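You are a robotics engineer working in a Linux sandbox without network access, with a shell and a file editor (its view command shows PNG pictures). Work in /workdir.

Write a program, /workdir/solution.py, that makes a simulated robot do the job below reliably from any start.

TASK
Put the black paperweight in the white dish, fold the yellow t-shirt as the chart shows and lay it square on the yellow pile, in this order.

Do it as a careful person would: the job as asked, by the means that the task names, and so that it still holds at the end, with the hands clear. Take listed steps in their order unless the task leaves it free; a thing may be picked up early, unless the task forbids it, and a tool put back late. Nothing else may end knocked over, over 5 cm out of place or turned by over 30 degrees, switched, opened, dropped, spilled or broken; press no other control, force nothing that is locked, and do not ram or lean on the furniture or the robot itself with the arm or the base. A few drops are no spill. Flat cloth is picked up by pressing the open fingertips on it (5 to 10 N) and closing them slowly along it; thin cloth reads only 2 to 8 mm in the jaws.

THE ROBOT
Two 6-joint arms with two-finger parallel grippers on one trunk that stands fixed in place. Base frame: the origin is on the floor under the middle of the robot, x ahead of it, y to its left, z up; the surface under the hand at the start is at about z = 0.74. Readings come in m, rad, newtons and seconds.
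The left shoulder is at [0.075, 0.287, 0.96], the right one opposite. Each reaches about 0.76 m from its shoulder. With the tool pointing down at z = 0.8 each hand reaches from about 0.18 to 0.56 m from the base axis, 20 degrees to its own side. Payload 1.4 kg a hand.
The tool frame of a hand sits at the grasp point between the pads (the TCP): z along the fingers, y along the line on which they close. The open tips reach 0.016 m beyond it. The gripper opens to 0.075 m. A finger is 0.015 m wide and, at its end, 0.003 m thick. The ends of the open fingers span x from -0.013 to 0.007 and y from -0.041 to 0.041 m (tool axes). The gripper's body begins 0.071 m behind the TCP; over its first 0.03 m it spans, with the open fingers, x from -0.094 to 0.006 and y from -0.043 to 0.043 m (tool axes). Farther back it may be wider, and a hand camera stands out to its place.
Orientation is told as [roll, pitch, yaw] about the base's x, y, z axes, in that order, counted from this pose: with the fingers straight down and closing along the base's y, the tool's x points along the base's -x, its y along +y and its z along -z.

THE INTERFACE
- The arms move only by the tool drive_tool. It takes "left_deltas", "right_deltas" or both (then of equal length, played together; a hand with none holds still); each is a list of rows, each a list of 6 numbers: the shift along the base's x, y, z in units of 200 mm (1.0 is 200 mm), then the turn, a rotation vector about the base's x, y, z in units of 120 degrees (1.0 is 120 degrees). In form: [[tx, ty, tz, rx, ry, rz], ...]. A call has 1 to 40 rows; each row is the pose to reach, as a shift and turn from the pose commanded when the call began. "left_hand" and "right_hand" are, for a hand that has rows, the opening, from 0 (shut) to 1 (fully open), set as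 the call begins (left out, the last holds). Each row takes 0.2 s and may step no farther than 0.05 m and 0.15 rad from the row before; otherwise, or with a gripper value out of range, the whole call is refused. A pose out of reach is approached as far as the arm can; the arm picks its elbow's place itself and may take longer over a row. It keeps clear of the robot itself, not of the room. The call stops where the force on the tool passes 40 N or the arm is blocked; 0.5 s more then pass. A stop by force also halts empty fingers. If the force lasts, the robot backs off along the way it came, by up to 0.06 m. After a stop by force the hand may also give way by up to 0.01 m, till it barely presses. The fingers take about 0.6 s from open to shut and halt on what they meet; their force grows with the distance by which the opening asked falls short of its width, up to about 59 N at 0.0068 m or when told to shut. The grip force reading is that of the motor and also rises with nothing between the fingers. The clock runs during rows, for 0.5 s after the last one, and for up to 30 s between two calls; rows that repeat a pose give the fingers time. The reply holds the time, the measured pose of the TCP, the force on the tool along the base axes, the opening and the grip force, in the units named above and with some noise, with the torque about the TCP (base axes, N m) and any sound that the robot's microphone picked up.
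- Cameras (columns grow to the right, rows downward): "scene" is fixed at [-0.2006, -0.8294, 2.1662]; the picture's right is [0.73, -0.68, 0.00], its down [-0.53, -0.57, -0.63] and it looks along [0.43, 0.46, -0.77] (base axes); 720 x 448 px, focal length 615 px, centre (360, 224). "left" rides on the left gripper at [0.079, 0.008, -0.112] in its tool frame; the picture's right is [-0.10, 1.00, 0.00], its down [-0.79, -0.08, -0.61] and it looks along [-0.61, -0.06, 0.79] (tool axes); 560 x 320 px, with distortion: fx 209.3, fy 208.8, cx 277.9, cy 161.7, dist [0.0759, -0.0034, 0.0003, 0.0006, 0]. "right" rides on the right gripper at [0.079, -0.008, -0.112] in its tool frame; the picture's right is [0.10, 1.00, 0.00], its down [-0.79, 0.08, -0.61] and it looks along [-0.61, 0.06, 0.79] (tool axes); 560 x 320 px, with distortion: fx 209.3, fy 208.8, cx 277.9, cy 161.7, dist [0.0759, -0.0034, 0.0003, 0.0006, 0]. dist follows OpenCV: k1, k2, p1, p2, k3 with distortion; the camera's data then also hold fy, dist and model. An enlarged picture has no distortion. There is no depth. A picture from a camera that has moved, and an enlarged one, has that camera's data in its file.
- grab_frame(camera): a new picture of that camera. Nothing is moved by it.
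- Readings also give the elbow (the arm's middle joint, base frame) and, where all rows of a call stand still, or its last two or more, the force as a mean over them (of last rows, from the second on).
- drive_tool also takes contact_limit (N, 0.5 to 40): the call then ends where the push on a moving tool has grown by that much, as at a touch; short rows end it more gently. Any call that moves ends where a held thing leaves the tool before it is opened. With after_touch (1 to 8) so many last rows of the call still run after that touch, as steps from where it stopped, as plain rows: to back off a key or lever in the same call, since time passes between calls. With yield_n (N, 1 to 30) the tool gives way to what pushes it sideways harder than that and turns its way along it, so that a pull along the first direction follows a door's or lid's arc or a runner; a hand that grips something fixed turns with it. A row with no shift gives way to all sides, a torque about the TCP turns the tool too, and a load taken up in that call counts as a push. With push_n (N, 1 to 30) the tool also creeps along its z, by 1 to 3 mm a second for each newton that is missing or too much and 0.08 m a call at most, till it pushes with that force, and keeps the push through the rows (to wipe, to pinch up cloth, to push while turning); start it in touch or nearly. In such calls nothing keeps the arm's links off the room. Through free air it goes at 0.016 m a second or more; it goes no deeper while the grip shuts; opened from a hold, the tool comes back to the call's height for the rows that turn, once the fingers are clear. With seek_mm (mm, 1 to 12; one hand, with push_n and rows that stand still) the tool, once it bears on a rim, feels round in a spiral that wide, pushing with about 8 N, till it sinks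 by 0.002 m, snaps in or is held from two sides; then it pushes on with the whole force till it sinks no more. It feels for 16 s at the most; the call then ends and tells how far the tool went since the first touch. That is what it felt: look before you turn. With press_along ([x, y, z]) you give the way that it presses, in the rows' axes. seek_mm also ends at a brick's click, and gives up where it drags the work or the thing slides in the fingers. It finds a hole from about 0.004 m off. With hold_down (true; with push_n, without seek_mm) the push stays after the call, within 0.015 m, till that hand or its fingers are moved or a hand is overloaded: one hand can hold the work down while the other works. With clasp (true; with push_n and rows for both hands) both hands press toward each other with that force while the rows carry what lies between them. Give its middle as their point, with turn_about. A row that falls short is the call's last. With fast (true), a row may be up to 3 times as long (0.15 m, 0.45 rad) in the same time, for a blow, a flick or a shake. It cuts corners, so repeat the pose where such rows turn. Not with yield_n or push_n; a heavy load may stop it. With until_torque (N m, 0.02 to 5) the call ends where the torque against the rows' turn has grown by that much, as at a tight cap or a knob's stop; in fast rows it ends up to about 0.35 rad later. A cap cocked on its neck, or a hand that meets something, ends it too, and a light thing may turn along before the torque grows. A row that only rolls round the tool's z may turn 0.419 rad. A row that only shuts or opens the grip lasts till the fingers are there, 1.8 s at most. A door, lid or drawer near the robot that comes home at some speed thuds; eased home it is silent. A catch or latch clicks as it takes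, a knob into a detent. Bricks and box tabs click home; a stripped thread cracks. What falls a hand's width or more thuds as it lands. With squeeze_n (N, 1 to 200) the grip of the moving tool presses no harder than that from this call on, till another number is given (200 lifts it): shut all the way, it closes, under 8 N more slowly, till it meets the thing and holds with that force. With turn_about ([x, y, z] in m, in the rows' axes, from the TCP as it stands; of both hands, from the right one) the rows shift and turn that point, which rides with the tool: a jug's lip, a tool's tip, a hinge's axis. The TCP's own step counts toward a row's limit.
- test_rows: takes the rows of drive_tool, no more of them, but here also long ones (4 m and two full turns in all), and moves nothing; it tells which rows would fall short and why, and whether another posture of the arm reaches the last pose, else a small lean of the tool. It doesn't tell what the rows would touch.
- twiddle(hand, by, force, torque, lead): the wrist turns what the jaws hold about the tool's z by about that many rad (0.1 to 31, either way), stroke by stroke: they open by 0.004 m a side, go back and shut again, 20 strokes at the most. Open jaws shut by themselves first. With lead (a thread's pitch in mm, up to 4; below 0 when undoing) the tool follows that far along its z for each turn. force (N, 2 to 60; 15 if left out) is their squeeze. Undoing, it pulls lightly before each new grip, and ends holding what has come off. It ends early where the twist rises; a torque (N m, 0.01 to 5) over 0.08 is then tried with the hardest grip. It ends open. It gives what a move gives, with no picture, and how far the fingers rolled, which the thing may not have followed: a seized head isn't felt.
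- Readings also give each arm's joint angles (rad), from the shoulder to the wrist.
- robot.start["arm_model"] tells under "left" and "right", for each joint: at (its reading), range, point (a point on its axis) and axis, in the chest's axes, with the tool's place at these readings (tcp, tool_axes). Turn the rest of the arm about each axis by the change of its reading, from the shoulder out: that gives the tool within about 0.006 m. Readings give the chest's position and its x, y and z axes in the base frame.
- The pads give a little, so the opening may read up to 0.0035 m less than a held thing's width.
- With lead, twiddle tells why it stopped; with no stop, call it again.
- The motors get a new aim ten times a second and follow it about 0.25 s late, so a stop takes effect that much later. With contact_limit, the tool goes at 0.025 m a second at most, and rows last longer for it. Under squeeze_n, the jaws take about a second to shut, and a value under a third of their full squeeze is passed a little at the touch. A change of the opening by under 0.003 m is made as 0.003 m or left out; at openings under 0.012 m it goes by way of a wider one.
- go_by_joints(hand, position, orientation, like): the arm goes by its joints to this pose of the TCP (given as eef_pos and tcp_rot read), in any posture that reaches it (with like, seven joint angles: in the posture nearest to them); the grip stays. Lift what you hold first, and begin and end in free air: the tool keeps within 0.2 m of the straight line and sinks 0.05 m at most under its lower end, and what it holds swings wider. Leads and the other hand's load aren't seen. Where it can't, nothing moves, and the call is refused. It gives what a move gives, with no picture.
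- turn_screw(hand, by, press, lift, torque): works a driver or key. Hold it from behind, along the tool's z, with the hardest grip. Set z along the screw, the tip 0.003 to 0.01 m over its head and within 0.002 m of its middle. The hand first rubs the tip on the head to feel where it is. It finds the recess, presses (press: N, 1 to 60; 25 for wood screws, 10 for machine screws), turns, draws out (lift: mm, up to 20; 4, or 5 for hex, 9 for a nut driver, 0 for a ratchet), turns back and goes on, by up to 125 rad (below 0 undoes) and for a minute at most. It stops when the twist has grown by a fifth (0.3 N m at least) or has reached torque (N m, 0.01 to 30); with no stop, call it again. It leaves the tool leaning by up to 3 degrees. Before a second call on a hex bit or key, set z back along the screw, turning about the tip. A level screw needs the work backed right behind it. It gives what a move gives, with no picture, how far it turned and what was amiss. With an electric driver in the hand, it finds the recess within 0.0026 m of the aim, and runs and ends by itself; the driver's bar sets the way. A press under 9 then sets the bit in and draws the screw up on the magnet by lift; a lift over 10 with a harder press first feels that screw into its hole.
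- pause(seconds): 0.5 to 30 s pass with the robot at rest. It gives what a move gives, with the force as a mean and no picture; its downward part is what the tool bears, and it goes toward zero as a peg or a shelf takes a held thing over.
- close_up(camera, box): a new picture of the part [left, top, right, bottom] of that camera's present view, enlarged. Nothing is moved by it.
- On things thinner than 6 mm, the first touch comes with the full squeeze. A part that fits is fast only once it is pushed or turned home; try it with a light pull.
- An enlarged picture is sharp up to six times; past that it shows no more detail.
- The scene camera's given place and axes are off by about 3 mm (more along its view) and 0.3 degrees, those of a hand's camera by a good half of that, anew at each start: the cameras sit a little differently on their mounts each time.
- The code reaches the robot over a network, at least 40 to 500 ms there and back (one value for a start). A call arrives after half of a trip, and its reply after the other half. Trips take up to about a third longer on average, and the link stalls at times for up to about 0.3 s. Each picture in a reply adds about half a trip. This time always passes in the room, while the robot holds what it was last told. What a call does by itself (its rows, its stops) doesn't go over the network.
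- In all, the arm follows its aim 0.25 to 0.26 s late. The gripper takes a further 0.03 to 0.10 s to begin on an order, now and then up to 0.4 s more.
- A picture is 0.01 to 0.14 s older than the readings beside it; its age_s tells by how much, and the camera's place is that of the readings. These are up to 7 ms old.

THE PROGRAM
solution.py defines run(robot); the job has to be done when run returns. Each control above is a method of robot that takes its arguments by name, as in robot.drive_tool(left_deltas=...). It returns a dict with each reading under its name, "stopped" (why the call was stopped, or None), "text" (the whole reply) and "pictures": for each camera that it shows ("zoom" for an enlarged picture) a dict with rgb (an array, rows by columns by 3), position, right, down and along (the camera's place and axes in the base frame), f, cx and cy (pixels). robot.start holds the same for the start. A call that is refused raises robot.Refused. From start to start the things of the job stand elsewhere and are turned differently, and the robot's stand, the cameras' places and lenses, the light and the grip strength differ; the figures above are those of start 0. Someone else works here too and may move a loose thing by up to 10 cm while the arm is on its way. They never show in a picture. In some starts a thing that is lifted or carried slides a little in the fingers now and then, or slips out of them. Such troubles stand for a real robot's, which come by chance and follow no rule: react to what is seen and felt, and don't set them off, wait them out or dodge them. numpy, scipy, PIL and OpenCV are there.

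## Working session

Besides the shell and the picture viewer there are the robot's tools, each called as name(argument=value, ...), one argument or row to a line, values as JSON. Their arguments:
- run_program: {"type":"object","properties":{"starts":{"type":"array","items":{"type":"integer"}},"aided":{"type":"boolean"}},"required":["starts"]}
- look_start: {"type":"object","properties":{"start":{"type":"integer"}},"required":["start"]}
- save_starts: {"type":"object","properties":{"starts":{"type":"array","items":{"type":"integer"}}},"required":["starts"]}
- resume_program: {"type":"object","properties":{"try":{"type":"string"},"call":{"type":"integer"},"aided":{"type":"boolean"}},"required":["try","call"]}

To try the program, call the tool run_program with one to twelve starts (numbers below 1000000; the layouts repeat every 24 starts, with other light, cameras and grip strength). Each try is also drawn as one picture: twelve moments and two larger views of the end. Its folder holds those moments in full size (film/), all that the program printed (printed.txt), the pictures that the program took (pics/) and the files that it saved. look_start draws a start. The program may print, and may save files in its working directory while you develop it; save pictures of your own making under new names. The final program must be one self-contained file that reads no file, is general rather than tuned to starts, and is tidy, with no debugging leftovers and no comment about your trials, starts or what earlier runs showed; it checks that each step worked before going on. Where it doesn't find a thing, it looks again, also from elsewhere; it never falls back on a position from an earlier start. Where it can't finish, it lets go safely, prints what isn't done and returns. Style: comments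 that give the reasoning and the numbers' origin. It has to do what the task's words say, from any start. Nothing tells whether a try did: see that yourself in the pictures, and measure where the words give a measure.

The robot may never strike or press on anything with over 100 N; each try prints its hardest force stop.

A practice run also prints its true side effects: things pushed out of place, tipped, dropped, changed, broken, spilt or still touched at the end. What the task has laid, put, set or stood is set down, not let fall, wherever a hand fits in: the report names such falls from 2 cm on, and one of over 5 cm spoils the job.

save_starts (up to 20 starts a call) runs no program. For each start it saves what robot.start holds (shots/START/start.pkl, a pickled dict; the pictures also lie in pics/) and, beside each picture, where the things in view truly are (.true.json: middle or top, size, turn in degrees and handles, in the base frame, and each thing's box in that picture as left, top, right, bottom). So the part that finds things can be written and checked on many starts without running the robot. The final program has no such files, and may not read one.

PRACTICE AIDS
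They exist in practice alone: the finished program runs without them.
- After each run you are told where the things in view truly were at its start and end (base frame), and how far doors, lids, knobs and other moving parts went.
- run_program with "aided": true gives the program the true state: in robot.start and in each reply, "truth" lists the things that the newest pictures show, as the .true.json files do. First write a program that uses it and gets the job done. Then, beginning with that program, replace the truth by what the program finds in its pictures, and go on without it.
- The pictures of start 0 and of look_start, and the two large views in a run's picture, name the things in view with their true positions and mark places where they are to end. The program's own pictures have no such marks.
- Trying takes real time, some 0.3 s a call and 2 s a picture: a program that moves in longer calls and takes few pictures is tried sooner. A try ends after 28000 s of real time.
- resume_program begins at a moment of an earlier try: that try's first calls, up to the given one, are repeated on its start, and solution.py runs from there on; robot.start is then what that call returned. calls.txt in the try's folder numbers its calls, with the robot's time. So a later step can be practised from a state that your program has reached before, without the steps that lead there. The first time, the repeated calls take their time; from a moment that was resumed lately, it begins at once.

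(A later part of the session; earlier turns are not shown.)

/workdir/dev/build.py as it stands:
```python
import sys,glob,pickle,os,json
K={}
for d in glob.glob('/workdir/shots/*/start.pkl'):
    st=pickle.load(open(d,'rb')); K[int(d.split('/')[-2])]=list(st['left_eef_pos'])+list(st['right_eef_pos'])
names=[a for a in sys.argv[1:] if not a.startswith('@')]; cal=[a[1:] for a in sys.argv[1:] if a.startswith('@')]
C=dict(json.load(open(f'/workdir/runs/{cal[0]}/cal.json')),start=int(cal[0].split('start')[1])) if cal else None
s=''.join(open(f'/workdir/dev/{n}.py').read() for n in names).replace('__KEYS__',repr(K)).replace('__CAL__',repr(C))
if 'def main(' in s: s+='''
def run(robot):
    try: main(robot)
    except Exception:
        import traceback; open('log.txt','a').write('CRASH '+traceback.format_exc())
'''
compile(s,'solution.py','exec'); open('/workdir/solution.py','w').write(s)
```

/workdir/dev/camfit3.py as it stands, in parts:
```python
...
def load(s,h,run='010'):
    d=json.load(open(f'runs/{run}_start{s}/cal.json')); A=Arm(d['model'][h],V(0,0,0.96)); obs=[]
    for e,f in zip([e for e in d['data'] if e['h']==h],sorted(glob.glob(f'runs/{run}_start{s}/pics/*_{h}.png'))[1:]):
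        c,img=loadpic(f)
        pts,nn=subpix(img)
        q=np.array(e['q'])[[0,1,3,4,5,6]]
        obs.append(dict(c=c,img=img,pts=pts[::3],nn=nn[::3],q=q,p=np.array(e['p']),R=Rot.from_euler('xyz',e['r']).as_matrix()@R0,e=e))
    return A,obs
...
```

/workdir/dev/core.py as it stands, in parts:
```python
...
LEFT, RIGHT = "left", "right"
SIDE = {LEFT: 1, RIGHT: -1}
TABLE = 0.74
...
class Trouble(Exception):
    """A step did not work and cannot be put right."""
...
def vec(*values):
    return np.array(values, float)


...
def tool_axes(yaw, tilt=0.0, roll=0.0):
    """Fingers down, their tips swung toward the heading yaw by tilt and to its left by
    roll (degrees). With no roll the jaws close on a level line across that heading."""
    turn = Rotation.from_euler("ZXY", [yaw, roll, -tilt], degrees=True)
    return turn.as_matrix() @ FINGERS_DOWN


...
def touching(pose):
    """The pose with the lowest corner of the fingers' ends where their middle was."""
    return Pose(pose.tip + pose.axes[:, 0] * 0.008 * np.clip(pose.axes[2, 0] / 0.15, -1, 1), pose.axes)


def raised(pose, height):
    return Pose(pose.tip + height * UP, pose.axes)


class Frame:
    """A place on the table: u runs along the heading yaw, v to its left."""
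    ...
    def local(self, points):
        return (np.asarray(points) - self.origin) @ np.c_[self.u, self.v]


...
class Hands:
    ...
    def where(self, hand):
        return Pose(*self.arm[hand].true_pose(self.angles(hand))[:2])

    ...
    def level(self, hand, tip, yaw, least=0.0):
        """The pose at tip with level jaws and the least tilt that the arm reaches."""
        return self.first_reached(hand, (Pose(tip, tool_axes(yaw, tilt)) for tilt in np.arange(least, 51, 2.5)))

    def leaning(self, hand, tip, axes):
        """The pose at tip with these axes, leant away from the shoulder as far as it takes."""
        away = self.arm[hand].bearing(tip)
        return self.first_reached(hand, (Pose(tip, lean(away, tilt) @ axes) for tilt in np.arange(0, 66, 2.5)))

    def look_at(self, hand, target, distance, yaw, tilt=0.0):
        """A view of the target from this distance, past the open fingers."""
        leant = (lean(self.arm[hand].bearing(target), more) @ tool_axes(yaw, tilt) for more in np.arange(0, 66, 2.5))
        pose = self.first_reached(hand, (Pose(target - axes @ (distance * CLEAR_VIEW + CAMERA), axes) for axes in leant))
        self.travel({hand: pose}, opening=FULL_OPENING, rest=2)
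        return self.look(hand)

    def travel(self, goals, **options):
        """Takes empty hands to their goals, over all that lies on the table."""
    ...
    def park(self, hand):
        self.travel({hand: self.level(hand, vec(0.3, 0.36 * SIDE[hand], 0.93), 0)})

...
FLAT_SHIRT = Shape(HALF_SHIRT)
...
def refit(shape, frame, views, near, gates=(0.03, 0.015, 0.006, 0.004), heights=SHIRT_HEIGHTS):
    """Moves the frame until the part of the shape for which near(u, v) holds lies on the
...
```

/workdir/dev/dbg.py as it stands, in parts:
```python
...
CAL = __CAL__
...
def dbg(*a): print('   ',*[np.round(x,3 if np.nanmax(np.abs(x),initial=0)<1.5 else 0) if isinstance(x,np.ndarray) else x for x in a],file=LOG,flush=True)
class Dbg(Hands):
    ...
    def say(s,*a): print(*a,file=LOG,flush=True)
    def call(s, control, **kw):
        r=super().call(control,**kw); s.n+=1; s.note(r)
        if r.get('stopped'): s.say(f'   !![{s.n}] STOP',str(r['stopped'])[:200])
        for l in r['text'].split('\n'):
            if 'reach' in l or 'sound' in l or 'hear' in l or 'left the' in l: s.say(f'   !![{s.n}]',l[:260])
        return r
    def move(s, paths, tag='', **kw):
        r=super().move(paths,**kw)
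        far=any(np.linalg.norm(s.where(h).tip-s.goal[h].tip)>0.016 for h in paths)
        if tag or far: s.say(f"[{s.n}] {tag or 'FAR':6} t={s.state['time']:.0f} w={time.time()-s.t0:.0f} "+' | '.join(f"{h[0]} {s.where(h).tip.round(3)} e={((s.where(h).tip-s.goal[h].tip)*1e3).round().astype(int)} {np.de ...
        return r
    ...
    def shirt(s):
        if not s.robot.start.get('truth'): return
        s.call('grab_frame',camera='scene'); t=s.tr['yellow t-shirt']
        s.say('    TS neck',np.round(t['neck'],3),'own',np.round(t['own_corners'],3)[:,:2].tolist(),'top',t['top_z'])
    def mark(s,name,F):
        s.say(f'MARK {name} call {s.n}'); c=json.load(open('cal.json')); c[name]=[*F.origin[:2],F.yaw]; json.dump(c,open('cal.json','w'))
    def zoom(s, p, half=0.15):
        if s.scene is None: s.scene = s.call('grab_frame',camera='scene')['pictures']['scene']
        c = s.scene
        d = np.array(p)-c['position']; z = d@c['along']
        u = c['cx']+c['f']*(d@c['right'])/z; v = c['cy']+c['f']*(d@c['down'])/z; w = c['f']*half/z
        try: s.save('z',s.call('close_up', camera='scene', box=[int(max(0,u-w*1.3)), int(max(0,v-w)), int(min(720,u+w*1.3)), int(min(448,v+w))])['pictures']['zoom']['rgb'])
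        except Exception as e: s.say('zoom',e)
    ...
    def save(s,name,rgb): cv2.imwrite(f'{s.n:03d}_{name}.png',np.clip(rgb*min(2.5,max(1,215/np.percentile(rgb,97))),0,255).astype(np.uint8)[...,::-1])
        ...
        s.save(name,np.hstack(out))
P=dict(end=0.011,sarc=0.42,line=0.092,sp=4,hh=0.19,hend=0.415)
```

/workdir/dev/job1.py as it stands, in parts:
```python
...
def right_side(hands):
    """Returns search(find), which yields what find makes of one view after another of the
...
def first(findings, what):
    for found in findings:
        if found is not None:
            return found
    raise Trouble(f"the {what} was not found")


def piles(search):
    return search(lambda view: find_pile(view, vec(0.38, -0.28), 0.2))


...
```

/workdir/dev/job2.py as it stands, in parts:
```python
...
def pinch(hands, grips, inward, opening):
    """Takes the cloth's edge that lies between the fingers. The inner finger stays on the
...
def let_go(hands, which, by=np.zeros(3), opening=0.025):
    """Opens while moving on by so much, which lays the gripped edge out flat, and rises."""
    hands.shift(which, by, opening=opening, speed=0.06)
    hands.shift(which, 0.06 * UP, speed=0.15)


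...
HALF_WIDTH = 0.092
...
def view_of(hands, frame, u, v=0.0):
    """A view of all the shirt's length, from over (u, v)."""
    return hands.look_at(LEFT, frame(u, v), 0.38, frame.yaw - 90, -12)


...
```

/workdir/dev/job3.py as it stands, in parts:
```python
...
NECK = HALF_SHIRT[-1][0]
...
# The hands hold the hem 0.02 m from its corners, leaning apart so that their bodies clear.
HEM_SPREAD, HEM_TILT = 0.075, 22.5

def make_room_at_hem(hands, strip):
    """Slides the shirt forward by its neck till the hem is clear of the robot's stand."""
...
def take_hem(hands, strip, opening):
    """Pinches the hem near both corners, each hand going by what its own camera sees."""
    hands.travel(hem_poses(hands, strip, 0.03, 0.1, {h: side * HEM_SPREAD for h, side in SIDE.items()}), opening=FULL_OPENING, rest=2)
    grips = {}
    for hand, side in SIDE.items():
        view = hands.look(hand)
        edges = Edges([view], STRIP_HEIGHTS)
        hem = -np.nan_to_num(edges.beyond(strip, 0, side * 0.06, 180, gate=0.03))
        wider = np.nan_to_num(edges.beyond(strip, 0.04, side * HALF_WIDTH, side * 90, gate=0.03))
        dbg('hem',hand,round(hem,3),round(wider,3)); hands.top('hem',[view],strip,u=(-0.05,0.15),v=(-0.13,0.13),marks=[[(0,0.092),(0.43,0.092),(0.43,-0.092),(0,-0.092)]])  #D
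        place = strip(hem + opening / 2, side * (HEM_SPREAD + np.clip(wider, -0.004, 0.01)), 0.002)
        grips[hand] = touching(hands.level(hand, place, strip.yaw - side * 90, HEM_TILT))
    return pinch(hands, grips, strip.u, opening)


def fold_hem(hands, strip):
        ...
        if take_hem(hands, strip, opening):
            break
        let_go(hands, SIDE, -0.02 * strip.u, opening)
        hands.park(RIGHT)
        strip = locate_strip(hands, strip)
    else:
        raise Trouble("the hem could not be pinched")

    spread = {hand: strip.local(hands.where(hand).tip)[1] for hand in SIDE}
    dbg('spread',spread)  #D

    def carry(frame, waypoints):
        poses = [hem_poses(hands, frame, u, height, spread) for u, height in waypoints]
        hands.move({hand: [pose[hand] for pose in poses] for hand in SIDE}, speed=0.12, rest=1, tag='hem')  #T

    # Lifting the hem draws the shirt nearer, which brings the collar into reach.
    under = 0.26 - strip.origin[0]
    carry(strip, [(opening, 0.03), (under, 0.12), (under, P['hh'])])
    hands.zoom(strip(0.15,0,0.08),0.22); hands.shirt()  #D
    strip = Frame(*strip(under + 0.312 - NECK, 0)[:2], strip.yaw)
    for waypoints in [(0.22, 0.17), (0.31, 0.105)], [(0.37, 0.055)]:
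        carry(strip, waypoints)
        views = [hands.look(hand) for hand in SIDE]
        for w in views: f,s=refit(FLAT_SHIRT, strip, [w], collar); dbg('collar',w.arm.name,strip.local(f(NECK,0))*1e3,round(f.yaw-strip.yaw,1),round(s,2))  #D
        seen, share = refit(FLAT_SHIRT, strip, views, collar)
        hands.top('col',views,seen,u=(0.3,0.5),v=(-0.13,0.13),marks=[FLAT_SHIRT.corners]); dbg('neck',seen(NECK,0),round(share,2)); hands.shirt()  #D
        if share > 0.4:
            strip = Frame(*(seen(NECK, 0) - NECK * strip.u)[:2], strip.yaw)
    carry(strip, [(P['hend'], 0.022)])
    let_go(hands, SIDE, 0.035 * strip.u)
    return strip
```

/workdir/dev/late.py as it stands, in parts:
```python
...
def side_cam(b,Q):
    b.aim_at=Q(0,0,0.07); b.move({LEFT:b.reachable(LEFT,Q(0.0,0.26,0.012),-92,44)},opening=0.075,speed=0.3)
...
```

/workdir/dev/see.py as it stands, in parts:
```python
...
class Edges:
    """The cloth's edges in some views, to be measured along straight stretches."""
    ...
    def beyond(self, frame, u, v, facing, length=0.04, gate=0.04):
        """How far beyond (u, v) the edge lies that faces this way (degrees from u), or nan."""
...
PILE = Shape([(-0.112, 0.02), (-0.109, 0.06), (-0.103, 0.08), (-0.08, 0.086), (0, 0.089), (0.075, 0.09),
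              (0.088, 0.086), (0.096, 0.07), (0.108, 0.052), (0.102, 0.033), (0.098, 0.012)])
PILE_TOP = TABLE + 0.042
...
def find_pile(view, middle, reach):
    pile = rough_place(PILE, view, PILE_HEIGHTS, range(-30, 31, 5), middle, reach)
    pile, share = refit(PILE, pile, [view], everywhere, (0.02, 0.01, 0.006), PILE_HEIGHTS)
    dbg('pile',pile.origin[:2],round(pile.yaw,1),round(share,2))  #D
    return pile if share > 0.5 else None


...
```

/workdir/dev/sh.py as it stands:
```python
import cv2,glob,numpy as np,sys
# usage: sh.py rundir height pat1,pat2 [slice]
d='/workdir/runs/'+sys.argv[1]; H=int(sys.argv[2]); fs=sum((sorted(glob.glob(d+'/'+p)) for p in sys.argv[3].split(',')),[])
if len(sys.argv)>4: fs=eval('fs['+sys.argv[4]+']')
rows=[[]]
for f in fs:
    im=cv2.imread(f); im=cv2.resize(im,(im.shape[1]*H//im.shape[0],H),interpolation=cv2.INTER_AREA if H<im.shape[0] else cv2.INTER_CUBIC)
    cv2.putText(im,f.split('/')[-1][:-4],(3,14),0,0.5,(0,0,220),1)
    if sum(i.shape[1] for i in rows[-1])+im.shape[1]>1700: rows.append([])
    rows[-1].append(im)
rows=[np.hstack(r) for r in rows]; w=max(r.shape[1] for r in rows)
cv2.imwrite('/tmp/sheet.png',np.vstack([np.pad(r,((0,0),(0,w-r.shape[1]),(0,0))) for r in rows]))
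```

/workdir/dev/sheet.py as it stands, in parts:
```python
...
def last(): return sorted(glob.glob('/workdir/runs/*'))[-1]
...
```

View /tmp/sheet.png

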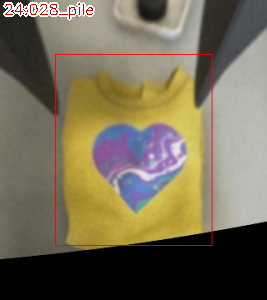

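```bash
cd /workdir; cat > dev/job4.py <<'EOF'


# ---------------------------------------------------------------------------- over, onto the pile

PACKAGE_HEIGHTS = TABLE + 0.008, TABLE + 0.016
OVER_PILE = PILE_TOP - TABLE


def locate_package(hands, strip):
    """The frame of the shirt with its hem up: from the fold's middle toward the neck."""
    for v in 0, -0.03, 0.03:
        view = view_of(hands, strip, 0.33, v)
        top, share = refit(FLAT_SHIRT, strip, [view], collar, (0.05, 0.03, 0.015, 0.006, 0.004))
        frame = Frame(*(top(NECK, 0) - NECK * strip.u)[:2], strip.yaw)
        edges = Edges([view], PACKAGE_HEIGHTS)
        stations = np.array([0.245, 0.28, 0.32, 0.36, 0.39])
        left, right = (np.array([HALF_WIDTH + edges.beyond(frame, u, side * HALF_WIDTH, side * 90) for u in stations])
                       for side in (1, -1))
        folds = np.array([0.21 - edges.beyond(frame, 0.21, v, 180, gate=0.06) for v in (-0.055, 0, 0.055)])
        dbg('package',(left*1e3).round(),(right*1e3).round(),((left+right)*1e3).round(),'fold',(folds*1e3).round(),round(share,2)); hands.top('pk',[view],frame,u=(0.17,0.49),v=(-0.14,0.14),z=0.012,marks=[[(0.21,0.092),(0.434,0.092),(0.434,-0.092),(0.21,-0.092)]])  #D
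        seen = np.isfinite(left + right)
        if seen.sum() > 2 and np.isfinite(folds[1]):
            slope, middle = np.polyfit(stations[seen] - folds[1], (left - right)[seen] / 2, 1)
            return Frame(*frame(folds[1], middle)[:2], frame.yaw + np.degrees(slope))
    raise Trouble("the folded shirt was not found")


def locate_pile(hands):
    pile = first(piles(right_side(hands)), "pile")
    for _ in range(3):
        view = hands.look_at(RIGHT, pile(0, -0.005, 0.035), 0.39, pile.yaw + 90, -12)
        pile, before = find_pile(view, pile.origin, 0.13), pile
        if pile is None:
            break
        if np.linalg.norm(pile.origin - before.origin) < 0.02:
            return pile
    raise Trouble("the pile was not found")


def turn_onto_pile(hands, package, pile):
    opening = P['top']
    grip = touching(hands.level(RIGHT, package(P['tc'], 0, 0.003), package.yaw + 90))
    hands.travel({RIGHT: raised(grip, 0.07)}, opening=opening)
    if not pinch(hands, {RIGHT: grip}, package.u, opening):
        raise Trouble("the fold could not be pinched")

    def pose(frame, u, height, yaw):
        return hands.leaning(RIGHT, frame(u, 0, height), tool_axes(yaw))

    hands.move({RIGHT: [pose(package, u, height, package.yaw + 90) for u, height in ((0.06, 0.06), (0.1, 0.16), (0.11, 0.27))]},
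               speed=0.12, tag='hang')  #T
    hands.zoom(package(0.1,0,0.15),0.2)  #D
    way = (package(0.1, 0, 0.28) + pile(0.17, 0, 0.28)) / 2
    hands.move({RIGHT: [hands.leaning(RIGHT, way, tool_axes(0)), pose(pile, 0.19, OVER_PILE + 0.23, pile.yaw - 90)]},
               speed=0.2, rest=2, tag='turned')  #T
    hands.side_cam(pile)  #D
    for u, height in P['lay']:
        hands.move({RIGHT: pose(pile, u, OVER_PILE + height, pile.yaw - 90)}, speed=0.1, tag='lay')  #T
        hands.snap('lay')  #D
    let_go(hands, [RIGHT], -P['ft'] * pile.u, 0.04)
    hands.snap('free')  #D
EOF
python3 - <<'EOF'
s=open('/workdir/dev/dbg.py').read()
s=s.replace("    def mark(s","""    def side_cam(s,Q):
        s.aim_at=Q(0,0,0.07); s.travel({LEFT:s.leaning(LEFT,Q(0.0,0.27,0.02),tool_axes(-92,40))},opening=0.075)
    def snap(s,name,h=LEFT,half=0.17):
        tip,tool=s.where(h)[:2]; c=tip+tool@vec(0.082,0.008*SIDE[h],-0.128); d=tool.T@(s.aim_at-c); sg=SIDE[h]
        R=np.array([[-0.10*sg,1,0],[-0.79,-0.08*sg,-0.61],[-0.61,-0.06*sg,0.79]]); d=R@d; u,v,w=278+209*d[0]/d[2],162+209*d[1]/d[2],209*half/d[2]
        s.save(name,s.call('close_up',camera=h,box=[int(max(0,u-w)),int(max(0,v-w*4/7)),int(min(560,u+w)),int(min(320,v+w*4/7))])['pictures']['zoom']['rgb'][::-1,::-1])
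    def verdict(s):
        if not s.robot.start.get('truth'): return
        s.call('grab_frame',camera='scene'); t=s.tr['yellow t-shirt']; p=s.tr['folded yellow t-shirt']; Q=Frame(*p['centre'][:2],p['yaw']+90)
        c=Q.local(np.array(t['corners']))*1e3; c=c[np.argsort(np.arctan2(c[:,1],c[:,0]))]
        s.say('VERDICT corners',c.round().astype(int).tolist(),'neck',(Q.local(t['neck'])*1e3).round(),'own',(Q.local(np.array(t['own_corners']))*1e3).round().astype(int).tolist(),'top',round((t['top_z']-0.782)*1e3),'size',t.get('size'),'yaw',round(t.get('yaw',0)-p['yaw'],1))
    def mark(s""")
s=s.replace("hend=0.415)","hend=0.397,top=0.045,tc=0.016,ft=0.015,lay=[(0.19,0.19),(0.11,0.18),(0.04,0.155),(-0.02,0.115),(-0.06,0.065),(-0.08,0.028)])")
open('/workdir/dev/dbg.py','w').write(s)
s=open('/workdir/dev/job3.py').read()
s=s.replace("[(0.22, 0.17), (0.31, 0.105)], [(0.37, 0.055)]","[(0.22, 0.187), (0.3, 0.14)], [(0.36, 0.085)]")
s=s.replace("[(P['hend'], 0.022)]","[(P['hend'], 0.036)]")
s=s.replace("""        wider = np.nan_to_num(edges.beyond(strip, 0.04, side * HALF_WIDTH, side * 90, gate=0.03))
""","").replace(",round(wider,3)","").replace("side * (HEM_SPREAD + np.clip(wider, -0.004, 0.01))","side * HEM_SPREAD")
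s=s.replace("0.075, 22.5","0.078, 20")
s=s.replace("spread = {hand: strip.local(hands.where(hand).tip)[1] for hand in SIDE}","spread = {hand: strip.local(hands.where(hand).tip)[1] + side * P.get('taut',0.003) for hand, side in SIDE.items()}")
open('/workdir/dev/job3.py','w').write(s)
EOF
cat > dev/e23.py <<'EOF'

def main(robot):
    b=Dbg(robot); S=Frame(*CAL['strip']); S=make_room_at_hem(b,S); b.shirt(); b.mark('strip',S)
    S=fold_hem(b,S); b.shirt(); b.park(RIGHT); F=locate_package(b,S); b.park(LEFT); b.zoom(S(0.33,0),0.15); Q=locate_pile(b); b.mark('pack',F); b.mark('pile',Q)
    turn_onto_pile(b,F,Q); b.verdict()
    w=b.look_at(RIGHT, Q(0, -0.005, 0.035), 0.39, Q.yaw + 90, -12); b.snap('end'); b.top('pile',[w],Q,u=(-0.16,0.16),v=(-0.14,0.14),z=0.06,marks=[PILE.corners]); b.mark('done',Q)
EOF
python3 dev/build.py core see dbg job1 job2 job3 job4 e23 @034_start7
```

```text
(no output)
```

resume_program(
  try="034_start7",
  call=68,
  aided=true,
)

```text
start 7: the program ran to its end; ended at 234 s after 66 calls; force stops 0; side effects: none; picture: runs/036_start7/film.png
truly, at the start (base frame, m): black paperweight middle [0.301, -0.292, 0.794], turned -91.0 degrees; tee dish top [0.532, -0.391, 0.744], turned -77.0 degrees; yellow t-shirt middle [0.406, 0.029, 0.742], its own corners (two of the hem, then the upper outer ends) [[0.179, -0.143, 0.742], [0.17, 0.189, 0.742], [0.514, 0.284, 0.743], [0.527, -0.22, 0.743]], the middle of its top edge [0.609, 0.034, 0.742], 100% lying open; folded yellow t-shirt middle [0.319, -0.296, 0.771], turned -90.0 degrees; folded yellow t-shirt middle [0.317, -0.293, 0.75], turned -93.0 degrees; white dish middle [0.532, -0.391, 0.748], turned -77.0 degrees
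truly, at the end (base frame, m): black paperweight middle [0.524, -0.39, 0.756], turned -104.0 degrees; tee dish top [0.532, -0.391, 0.744], turned -77.0 degrees; yellow t-shirt middle [0.289, -0.296, 0.797], its own corners (two of the hem, then the upper outer ends) [[0.385, -0.219, 0.784], [0.372, -0.334, 0.789], [0.327, -0.234, 0.804], [0.327, -0.34, 0.809]], the middle of its top edge [0.399, -0.306, 0.783], 26% lying open; folded yellow t-shirt middle [0.319, -0.296, 0.771], turned -90.0 degrees; folded yellow t-shirt middle [0.317, -0.293, 0.75], turned -93.0 degrees; white dish middle [0.532, -0.391, 0.748], turned -77.0 degrees
```

```bash
cd /workdir; tail -n +10 runs/036_start7/log.txt | cut -c1-250; python3 dev/sh.py 036_start7 235 '*pk.png,*_z.png,*lay.png,*free.png,*end.png,*pile.png'
```

```text
    TS neck [0.564 0.028 0.742] own [[0.238, -0.041], [0.244, 0.055], [0.492, -0.036], [0.482, 0.056]] top 0.953
[14] hem    t=150 w=119 l [0.431 0.091 0.877] e=[-1  0 -3] 1d F=[-4  1 -1] o=2.7 | r [ 0.438 -0.054  0.878] e=[-5 -1 -2] 0d F=[-4 -2 -1] o=2.0
    collar left [429.  -1.] -0.9 1.0
    collar right [430.   1.] -0.4 1.0
    neck [0.566 0.03  0.74 ] 1.0
    TS neck [0.564 0.028 0.742] own [[0.412, -0.028], [0.418, 0.067], [0.492, -0.036], [0.482, 0.056]] top 0.899
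[18] hem    t=153 w=142 l [0.485 0.095 0.824] e=[-2  0 -1] 0d F=[-5  0 -1] o=2.7 | r [ 0.496 -0.049  0.825] e=[-2  0  0] 0d F=[-5 -2  0] o=2.0
    collar left [434.  -3.] -1.0 1.0
    collar right [434.   2.] -0.4 1.0
    neck [0.567 0.03  0.74 ] 1.0
    TS neck [0.564 0.028 0.742] own [[0.471, -0.022], [0.471, 0.071], [0.492, -0.036], [0.482, 0.056]] top 0.846
[22] hem    t=155 w=166 l [0.518 0.097 0.773] e=[-6 -1 -3] 1d F=[-4  2  1] o=2.7 | r [ 0.532 -0.045  0.776] e=[-3  1  0] 1d F=[-5 -2  0] o=2.0
    TS neck [0.569 0.03  0.742] own [[0.57, 0.006], [0.529, 0.073], [0.502, -0.035], [0.486, 0.058]] top 0.789
    package [81. 85. 88. 91. nan] [102.  97.  94.  95.  95.] [184. 182. 182. 186.  nan] fold [225. 218. 219.] 1.0
    pile [ 0.323 -0.295] -0.6 0.88
    pile [ 0.319 -0.296] -0.1 0.92
MARK pack call 34
MARK pile call 34
[36] low    t=186 w=223 r [0.374 0.003 0.772] e=[-2 -2  1] 0d F=[0 0 2] o=44.9
[38] press  t=188 w=243 r [0.376 0.006 0.747] e=[-1 -1  4] 0d F=[-1  0  8] o=44.9
[40] pinch  t=191 w=275 r [0.392 0.007 0.747] e=[-8 -3  4] 2d F=[-5 -3  9] o=6.2
[41] hang   t=195 w=309 r [0.466 0.019 1.002] e=[-3  1 -8] 1d F=[ 0 -1 -2] o=5.9
[44] turned t=206 w=412 r [ 0.509 -0.296  1.009] e=[ 0  1 -3] 1d F=[-4  0 -3] o=5.5
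[45] FAR    t=211 w=448 l [ 0.307 -0.013  0.749] e=[-12  13 -11] 4d F=[-1  5  9] o=74.9
[46] lay    t=212 w=458 r [ 0.508 -0.296  0.969] e=[-1  0 -3] 1d F=[0 0 1] o=5.5
[48] lay    t=214 w=478 r [ 0.43  -0.293  0.96 ] e=[ 0  3 -2] 1d F=[4 0 0] o=5.5
[50] lay    t=216 w=496 r [ 0.356 -0.296  0.936] e=[-3  0 -1] 1d F=[2 0 0] o=5.5
[52] lay    t=218 w=512 r [ 0.297 -0.296  0.898] e=[-2  0  1] 1d F=[2 0 1] o=5.5
[54] lay    t=220 w=531 r [ 0.258 -0.296  0.848] e=[-2  0  1] 0d F=[ 2  1 -1] o=5.5
[56] lay    t=221 w=550 r [ 0.239 -0.296  0.809] e=[ 0  0 -1] 0d F=[0 2 2] o=5.5
VERDICT corners [[-118, -87], [92, -68], [77, 86], [-117, 82]] neck [ 80. -10.] own [[66, 77], [53, -38], [8, 62], [8, -44]] top 44 size None yaw 90.0
MARK done call 64
```

View /tmp/sheet.png

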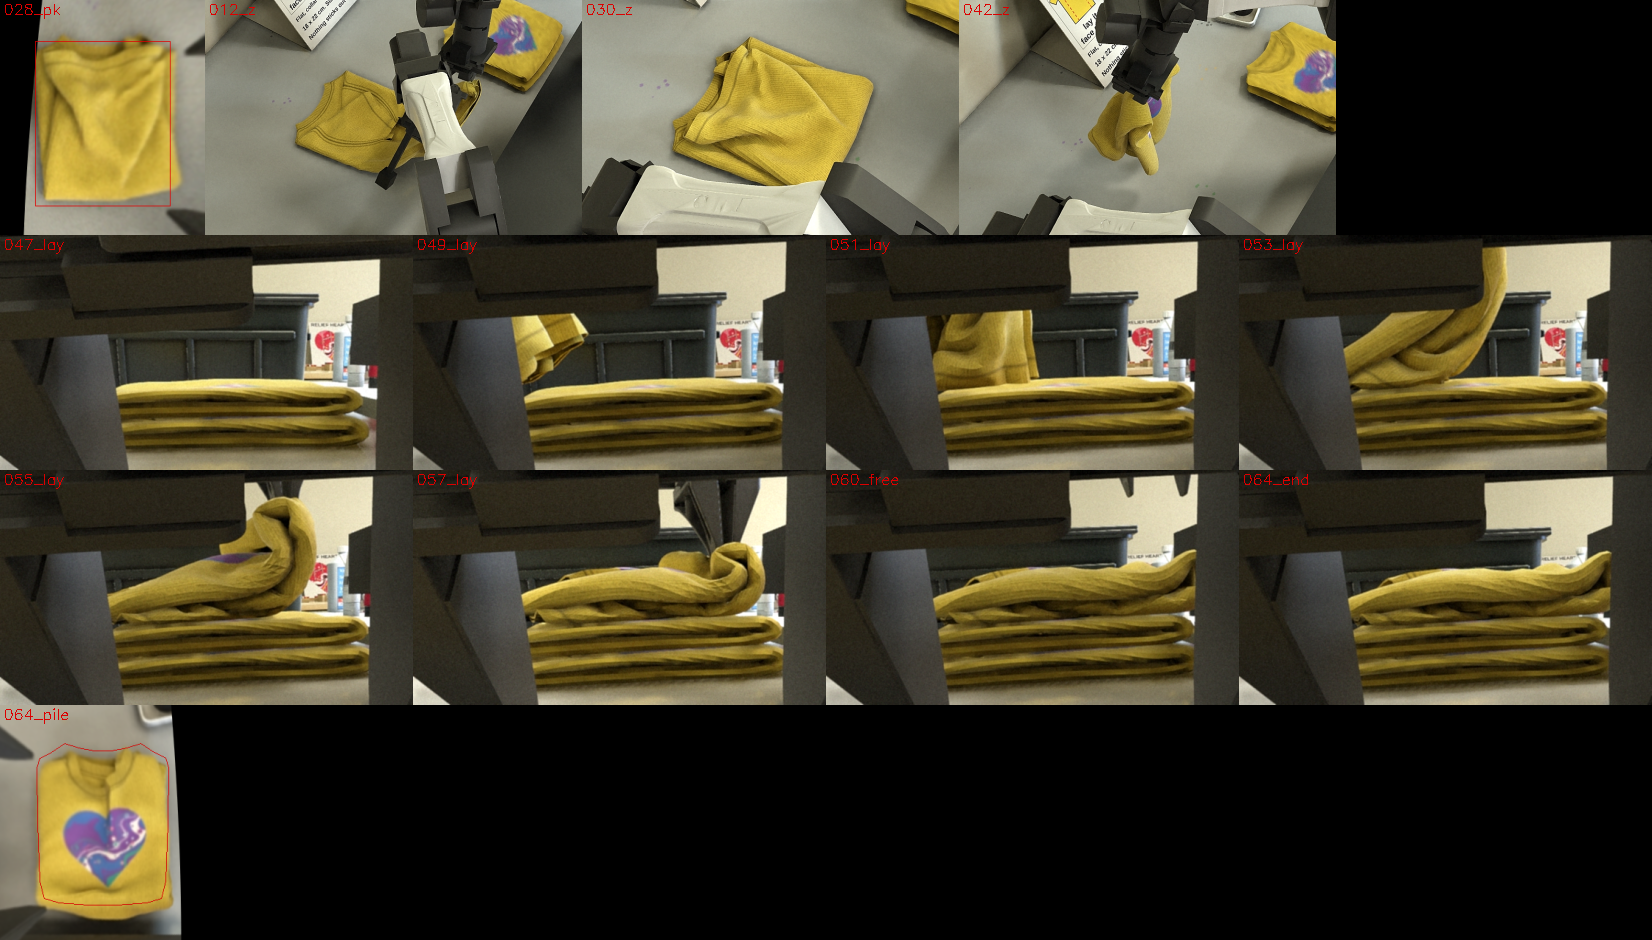

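```bash
cd /workdir; python3 - <<'EOF'
s=open('/workdir/dev/dbg.py').read()
s=s.replace("s.leaning(LEFT,Q(0.0,0.27,0.02),tool_axes(-92,40))","s.leaning(LEFT,Q(0.0,0.2,0.11),tool_axes(-92,62))")
s=s.replace("    def verdict(s):","    def verdict(s,name=''):").replace("s.say('VERDICT corners'","s.say('VERDICT',name,'corners'").replace(""",'size',t.get('size'),'yaw',round(t.get('yaw',0)-p['yaw'],1))""",")")
s=s.replace("    def mark(s","""    def pile_view(s,Q):
        w=s.look_at(RIGHT, Q(0, -0.005, 0.035), 0.39, Q.yaw + 90, -12); s.top('pile',[w],Q,u=(-0.15,0.15),v=(-0.13,0.13),z=0.06,marks=[PILE.corners])
    def mark(s""")
open('/workdir/dev/dbg.py','w').write(s)
EOF
cat > dev/e24.py <<'EOF'

def main(robot):
    b=Dbg(robot); Q=Frame(*CAL['pile']); b.side_cam(Q); b.snap('a',half=0.15)
    def pat(u,v,op,f,yaw,spread=None):
        g=b.leaning(RIGHT,Q(u,v,OVER_PILE+0.012),tool_axes(Q.yaw+yaw))
        b.travel({RIGHT:raised(g,0.05)},opening=op)
        b.move({RIGHT:[g,g._replace(press=f)]},speed=0.06,rest=2,tag='pat')
        if spread: b.move({RIGHT:g._replace(press=f)},opening=spread,rest=3)
        b.move({RIGHT:[g,raised(g,0.05)]},speed=0.1)
    pat(0.06,-0.01,0.02,1,0,0.075); b.verdict('spread'); b.snap('b',half=0.15); b.pile_view(Q)
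    for v in 0.065,-0.065,0: pat(-0.085,v,0.03,8,-90 if v>=0 else 90); b.verdict('pat')
    b.snap('c',half=0.15); b.pile_view(Q)
    for u in -0.04,0.02: 
        for v in 0.045,-0.045: pat(u,v,0.06,8,0); b.verdict('pat')
    b.snap('d',half=0.15); b.pile_view(Q)
EOF
python3 dev/build.py core see dbg job1 job2 job3 job4 e24 @036_start7
```

```text
(no output)
```

resume_program(
  try="036_start7",
  call=132,
  aided=true,
)

```text
start 7: the program ran to its end; ended at 277 s after 22 calls; force stops 0; side effects: none; picture: runs/037_start7/film.png
truly, at the start (base frame, m): black paperweight middle [0.301, -0.292, 0.794], turned -91.0 degrees; tee dish top [0.532, -0.391, 0.744], turned -77.0 degrees; yellow t-shirt middle [0.406, 0.029, 0.742], its own corners (two of the hem, then the upper outer ends) [[0.179, -0.143, 0.742], [0.17, 0.189, 0.742], [0.514, 0.284, 0.743], [0.527, -0.22, 0.743]], the middle of its top edge [0.609, 0.034, 0.742], 100% lying open; folded yellow t-shirt middle [0.319, -0.296, 0.771], turned -90.0 degrees; folded yellow t-shirt middle [0.317, -0.293, 0.75], turned -93.0 degrees; white dish middle [0.532, -0.391, 0.748], turned -77.0 degrees
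truly, at the end (base frame, m): black paperweight middle [0.524, -0.39, 0.756], turned -104.0 degrees; tee dish top [0.532, -0.391, 0.744], turned -77.0 degrees; yellow t-shirt middle [0.289, -0.299, 0.796], its own corners (two of the hem, then the upper outer ends) [[0.386, -0.22, 0.785], [0.371, -0.344, 0.787], [0.329, -0.237, 0.804], [0.326, -0.346, 0.806]], the middle of its top edge [0.4, -0.31, 0.783], 27% lying open; folded yellow t-shirt middle [0.319, -0.296, 0.771], turned -90.0 degrees; folded yellow t-shirt middle [0.317, -0.293, 0.75], turned -93.0 degrees; white dish middle [0.532, -0.391, 0.748], turned -77.0 degrees
```

```bash
cd /workdir; cat runs/037_start7/log.txt | cut -c1-250; python3 dev/sh.py 037_start7 300 '0*.png'
```

```text
[4] pat    t=246 w=25 r [ 0.375 -0.305  0.79 ] e=[-4  1 -4] 1d F=[-2 -1  1] o=19.9
VERDICT spread corners [[-122, -89], [89, -87], [78, 83], [-116, 81]] neck [ 81. -14.] own [[67, 76], [52, -48], [10, 59], [7, -51]] top 41
[12] pat    t=267 w=102 r [ 0.225 -0.234  0.789] e=[-9 -3 -5] 2d F=[1 2 7] o=29.6
VERDICT pat corners [[-123, -89], [89, -86], [79, 83], [-116, 83]] neck [ 81. -14.] own [[67, 76], [52, -48], [10, 59], [7, -50]] top 38
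   !![15] right hand out of reach, approached as far as the arm can: row 17 (row 17: the arm would meet the robot's body; short by 0.003 m and 0.07 rad)
[15] FAR    t=274 w=144 r [ 0.228 -0.309  0.845] e=[-6 52  1] 108d F=[ 1 -1  0] o=29.6
   !![16] right hand out of reach, approached as far as the arm can: row 1 (row 1: the arm would meet the robot's body; short by 0.006 m and 0.14 rad)
[16] pat    t=275 w=146 r [ 0.229 -0.309  0.845] e=[-6 52 51] 108d F=[ 2 -1  1] o=29.6
   !![17] right hand out of reach, approached as far as the arm can: row 1 (row 1: the arm would meet the robot's body; short by 0.008 m and 0.14 rad)
[17] FAR    t=276 w=147 r [ 0.229 -0.309  0.845] e=[-6 52  1] 108d F=[2 0 1] o=29.6
VERDICT pat corners [[-123, -89], [89, -86], [79, 83], [-116, 83]] neck [ 81. -14.] own [[67, 76], [52, -48], [10, 59], [7, -50]] top 38
   !![19] right hand out of reach, approached as far as the arm can: row 1 (row 1: the arm would meet the robot's body; short by 0.005 m and 0.14 rad)
CRASH Traceback (most recent call last):
  File "solution.py", line 1204, in run
    try: main(robot)
         ~~~~^^^^^^^
  File "solution.py", line 1197, in main
    for v in 0.065,-0.065,0: pat(-0.085,v,0.03,8,-90 if v>=0 else 90); b.verdict('pat')
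                             ~~~^^^^^^^^^^^^^^^^^^^^^^^^^^^^^^^^^^^^^
  File "solution.py", line 1192, in pat
    b.travel({RIGHT:raised(g,0.05)},opening=op)
    ~~~~~~~~^^^^^^^^^^^^^^^^^^^^^^^^^^^^^^^^^^^
  File "solution.py", line 310, in travel
    if self.move(paths, speed=0.25, **options):
       ~~~~~~~~~^^^^^^^^^^^^^^^^^^^^^^^^^^^^^^
  File "solution.py", line 656, in move
    r=super().move(paths,**kw)
  File "solution.py", line 257, in move
    reply = self.call("drive_tool", **options)
  File "solution.py", line 650, in call
    r=super().call(control,**kw); s.n+=1; s.note(r)
  File "solution.py", line 190, in call
    reply = getattr(self.robot, control)(**arguments)
           ~~~~~~~~~~~~^^
Refused: row 1 steps farther than a row can; nothing moved
```

View /tmp/sheet.png

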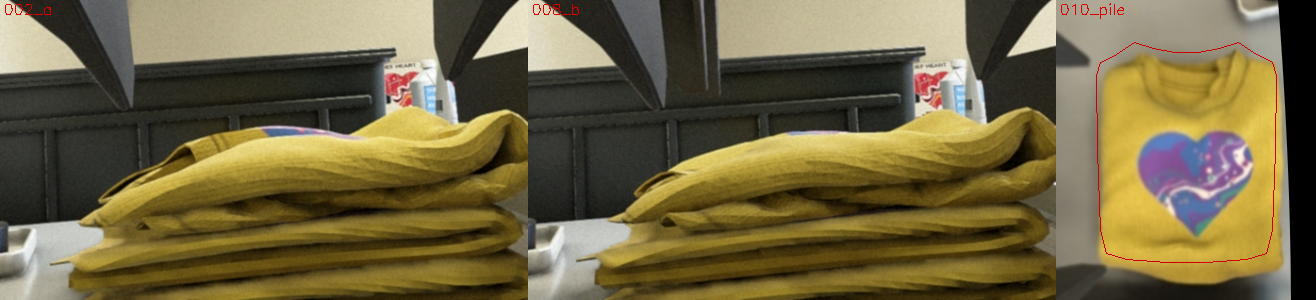

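```bash
cd /workdir; ls runs/032_start5 | grep -v pkl | head -20; for d in runs/03[0-3]_*; do echo -n "$d: "; grep -h "^    T \[" $d/log.txt | sed -n '1p;$p' | tr -s ' ' | tr '\n' '|'; echo; done | cut -c1-230
```

```text
cal.json
calls.txt
film
film.png
log.txt
pics
printed.txt
solution.py
runs/030_start1: 
runs/031_start0: 
runs/031_start1: 
runs/031_start2: 
runs/031_start3: 
runs/031_start30: 
runs/031_start31: 
runs/031_start32: 
runs/031_start33: 
runs/031_start34: 
runs/031_start35: 
runs/031_start4: 
runs/031_start5: 
runs/032_start0: 
runs/032_start1: 
runs/032_start2: 
runs/032_start3: 
runs/032_start30: 
runs/032_start31: 
runs/032_start32: 
runs/032_start33: 
runs/032_start4: 
runs/032_start5: 
runs/033_start5:  T [ 0.389 -0.257 0.794] [ 0.652 -0.187 0.748] [ 0.407 -0.259 0.771]| T [ 0.652 -0.19 0.756] [ 0.652 -0.187 0.748] [ 0.407 -0.259 0.771]|
runs/033_start7:  T [ 0.301 -0.292 0.794] [ 0.532 -0.391 0.748] [ 0.319 -0.296 0.771]| T [ 0.524 -0.39 0.756] [ 0.532 -0.391 0.748] [ 0.319 -0.296 0.771]|grep: runs/030_start1/log.txt: No such file or directory
```

```bash
cd /workdir; for d in runs/03[12]_*; do echo -n "${d#runs/}: "; grep -h "^ *T " $d/log.txt | tr -s ' ' | sed 's/^ *T//' | cut -c1-70 | tr '\n' '|' | cut -c1-215; echo; done; head -12 runs/032_start5/log.txt | cut -c1-200
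```

```text
031_start0: 
031_start1: 
031_start2: 
031_start3: 
031_start30: 
031_start31: 
031_start32: 
031_start33: 
031_start34: 
031_start35: 
031_start4: 
031_start5: 
032_start0: 
032_start1: 
032_start2: 
032_start3: 
032_start30: 
032_start31: 
032_start32: 
032_start33: 
032_start4: 
032_start5: 
start [ 0.389 -0.257  0.794] None [ 0.407 -0.259  0.771]
shirt [ 0.7  5.1 -0.6] [236, 204, 208, 310, 211, 244, 243, 298]
[13] over     t=19 w=30 r [ 0.389 -0.321  1.029] e=[-3 -3 -2] 0d F=[1 0 0] o=75.0
over [ 0.389 -0.257  0.794] [ 0.652 -0.187  0.748] [ 0.407 -0.259  0.771]
[15] dishview t=24 w=37 r [ 0.614 -0.197  0.855] e=[-2 -4  0] 1d F=[-6 -2 -1] o=75.0
dish [ 0.389 -0.257  0.794] [ 0.652 -0.187  0.748] [ 0.407 -0.259  0.771]
[17] hover    t=26 w=40 r [ 0.418 -0.251  0.852] e=[-1  2  2] 1d F=[2 1 1] o=75.0
hover [ 0.389 -0.257  0.794] [ 0.652 -0.187  0.748] [ 0.407 -0.259  0.771]
[19] at w     t=27 w=43 r [ 0.387 -0.255  0.784] e=[-6  2 -4] 1d F=[0 0 2] o=75.0
[20] grip     t=30 w=48 r [ 0.391 -0.255  0.784] e=[-2  2 -4] 1d F=[0 1 2] o=44.6
[21] lift     t=31 w=51 r [ 0.392 -0.255  0.806] e=[-1  1 -2] 1d F=[ 0  1 -4] o=44.6
lift [ 0.39  -0.258  0.814] [ 0.652 -0.187  0.748] [ 0.407 -0.259  0.771]
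```

```bash
cd /workdir; python3 - <<'EOF'
import glob,pickle,numpy as np
for d in sorted(glob.glob('runs/03[0-3]_*')):
    fs=sorted(glob.glob(d+'/*_right.pkl'))
    if not fs: continue
    out=[];last={}
    for f in fs:
        t=pickle.load(open(f,'rb'))['truth']
        for n in ('black paperweight','white dish','folded yellow t-shirt'):
            if n in t:
                c=np.array(t[n]['centre'])
                if n in last and np.linalg.norm(c-last[n])>0.012 and not (n[0]=='b'): out.append((f[-13:-10],n[:6],((c-last[n])*1e3).round().tolist()))
                if n in last and n[0]=='b' and np.linalg.norm(c-last[n])>0.012: out.append((f[-13:-10],'w',int(np.linalg.norm(c-last[n])*1e3),float(c[2])))
                last[n]=c
    print(d[5:],out)
EOF
```

```text
031_start0 []
031_start1 []
031_start2 []
031_start3 []
031_start30 []
031_start31 []
031_start32 []
031_start33 []
031_start34 []
031_start35 []
031_start4 []
031_start5 []
032_start0 [('022', 'w', 21, 0.815), ('024', 'w', 242, 0.814), ('030', 'w', 58, 0.756)]
032_start1 [('022', 'w', 23, 0.817), ('024', 'w', 237, 0.812), ('030', 'w', 56, 0.756)]
032_start2 [('022', 'w', 25, 0.817), ('024', 'w', 262, 0.819), ('030', 'w', 65, 0.756)]
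032_start3 [('022', 'w', 23, 0.817), ('024', 'w', 295, 0.811), ('030', 'w', 55, 0.756)]
032_start30 [('022', 'w', 25, 0.819), ('024', 'w', 257, 0.814), ('030', 'w', 58, 0.756)]
032_start31 [('022', 'w', 22, 0.816), ('024', 'w', 251, 0.81), ('030', 'w', 54, 0.756)]
032_start32 [('022', 'w', 21, 0.815), ('024', 'w', 214, 0.771), ('030', 'w', 28, 0.756)]
032_start33 [('022', 'w', 22, 0.816), ('024', 'w', 217, 0.811), ('030', 'w', 55, 0.756)]
032_start4 [('022', 'w', 22, 0.816), ('024', 'w', 218, 0.794), ('030', 'w', 39, 0.756)]
032_start5 [('022', 'w', 20, 0.814), ('024', 'w', 269, 0.809), ('030', 'w', 53, 0.756)]
033_start5 [('026', 'w', 264, 0.806), ('032', 'w', 50, 0.756)]
033_start7 [('028', 'w', 245, 0.811), ('034', 'w', 55, 0.756)]
```

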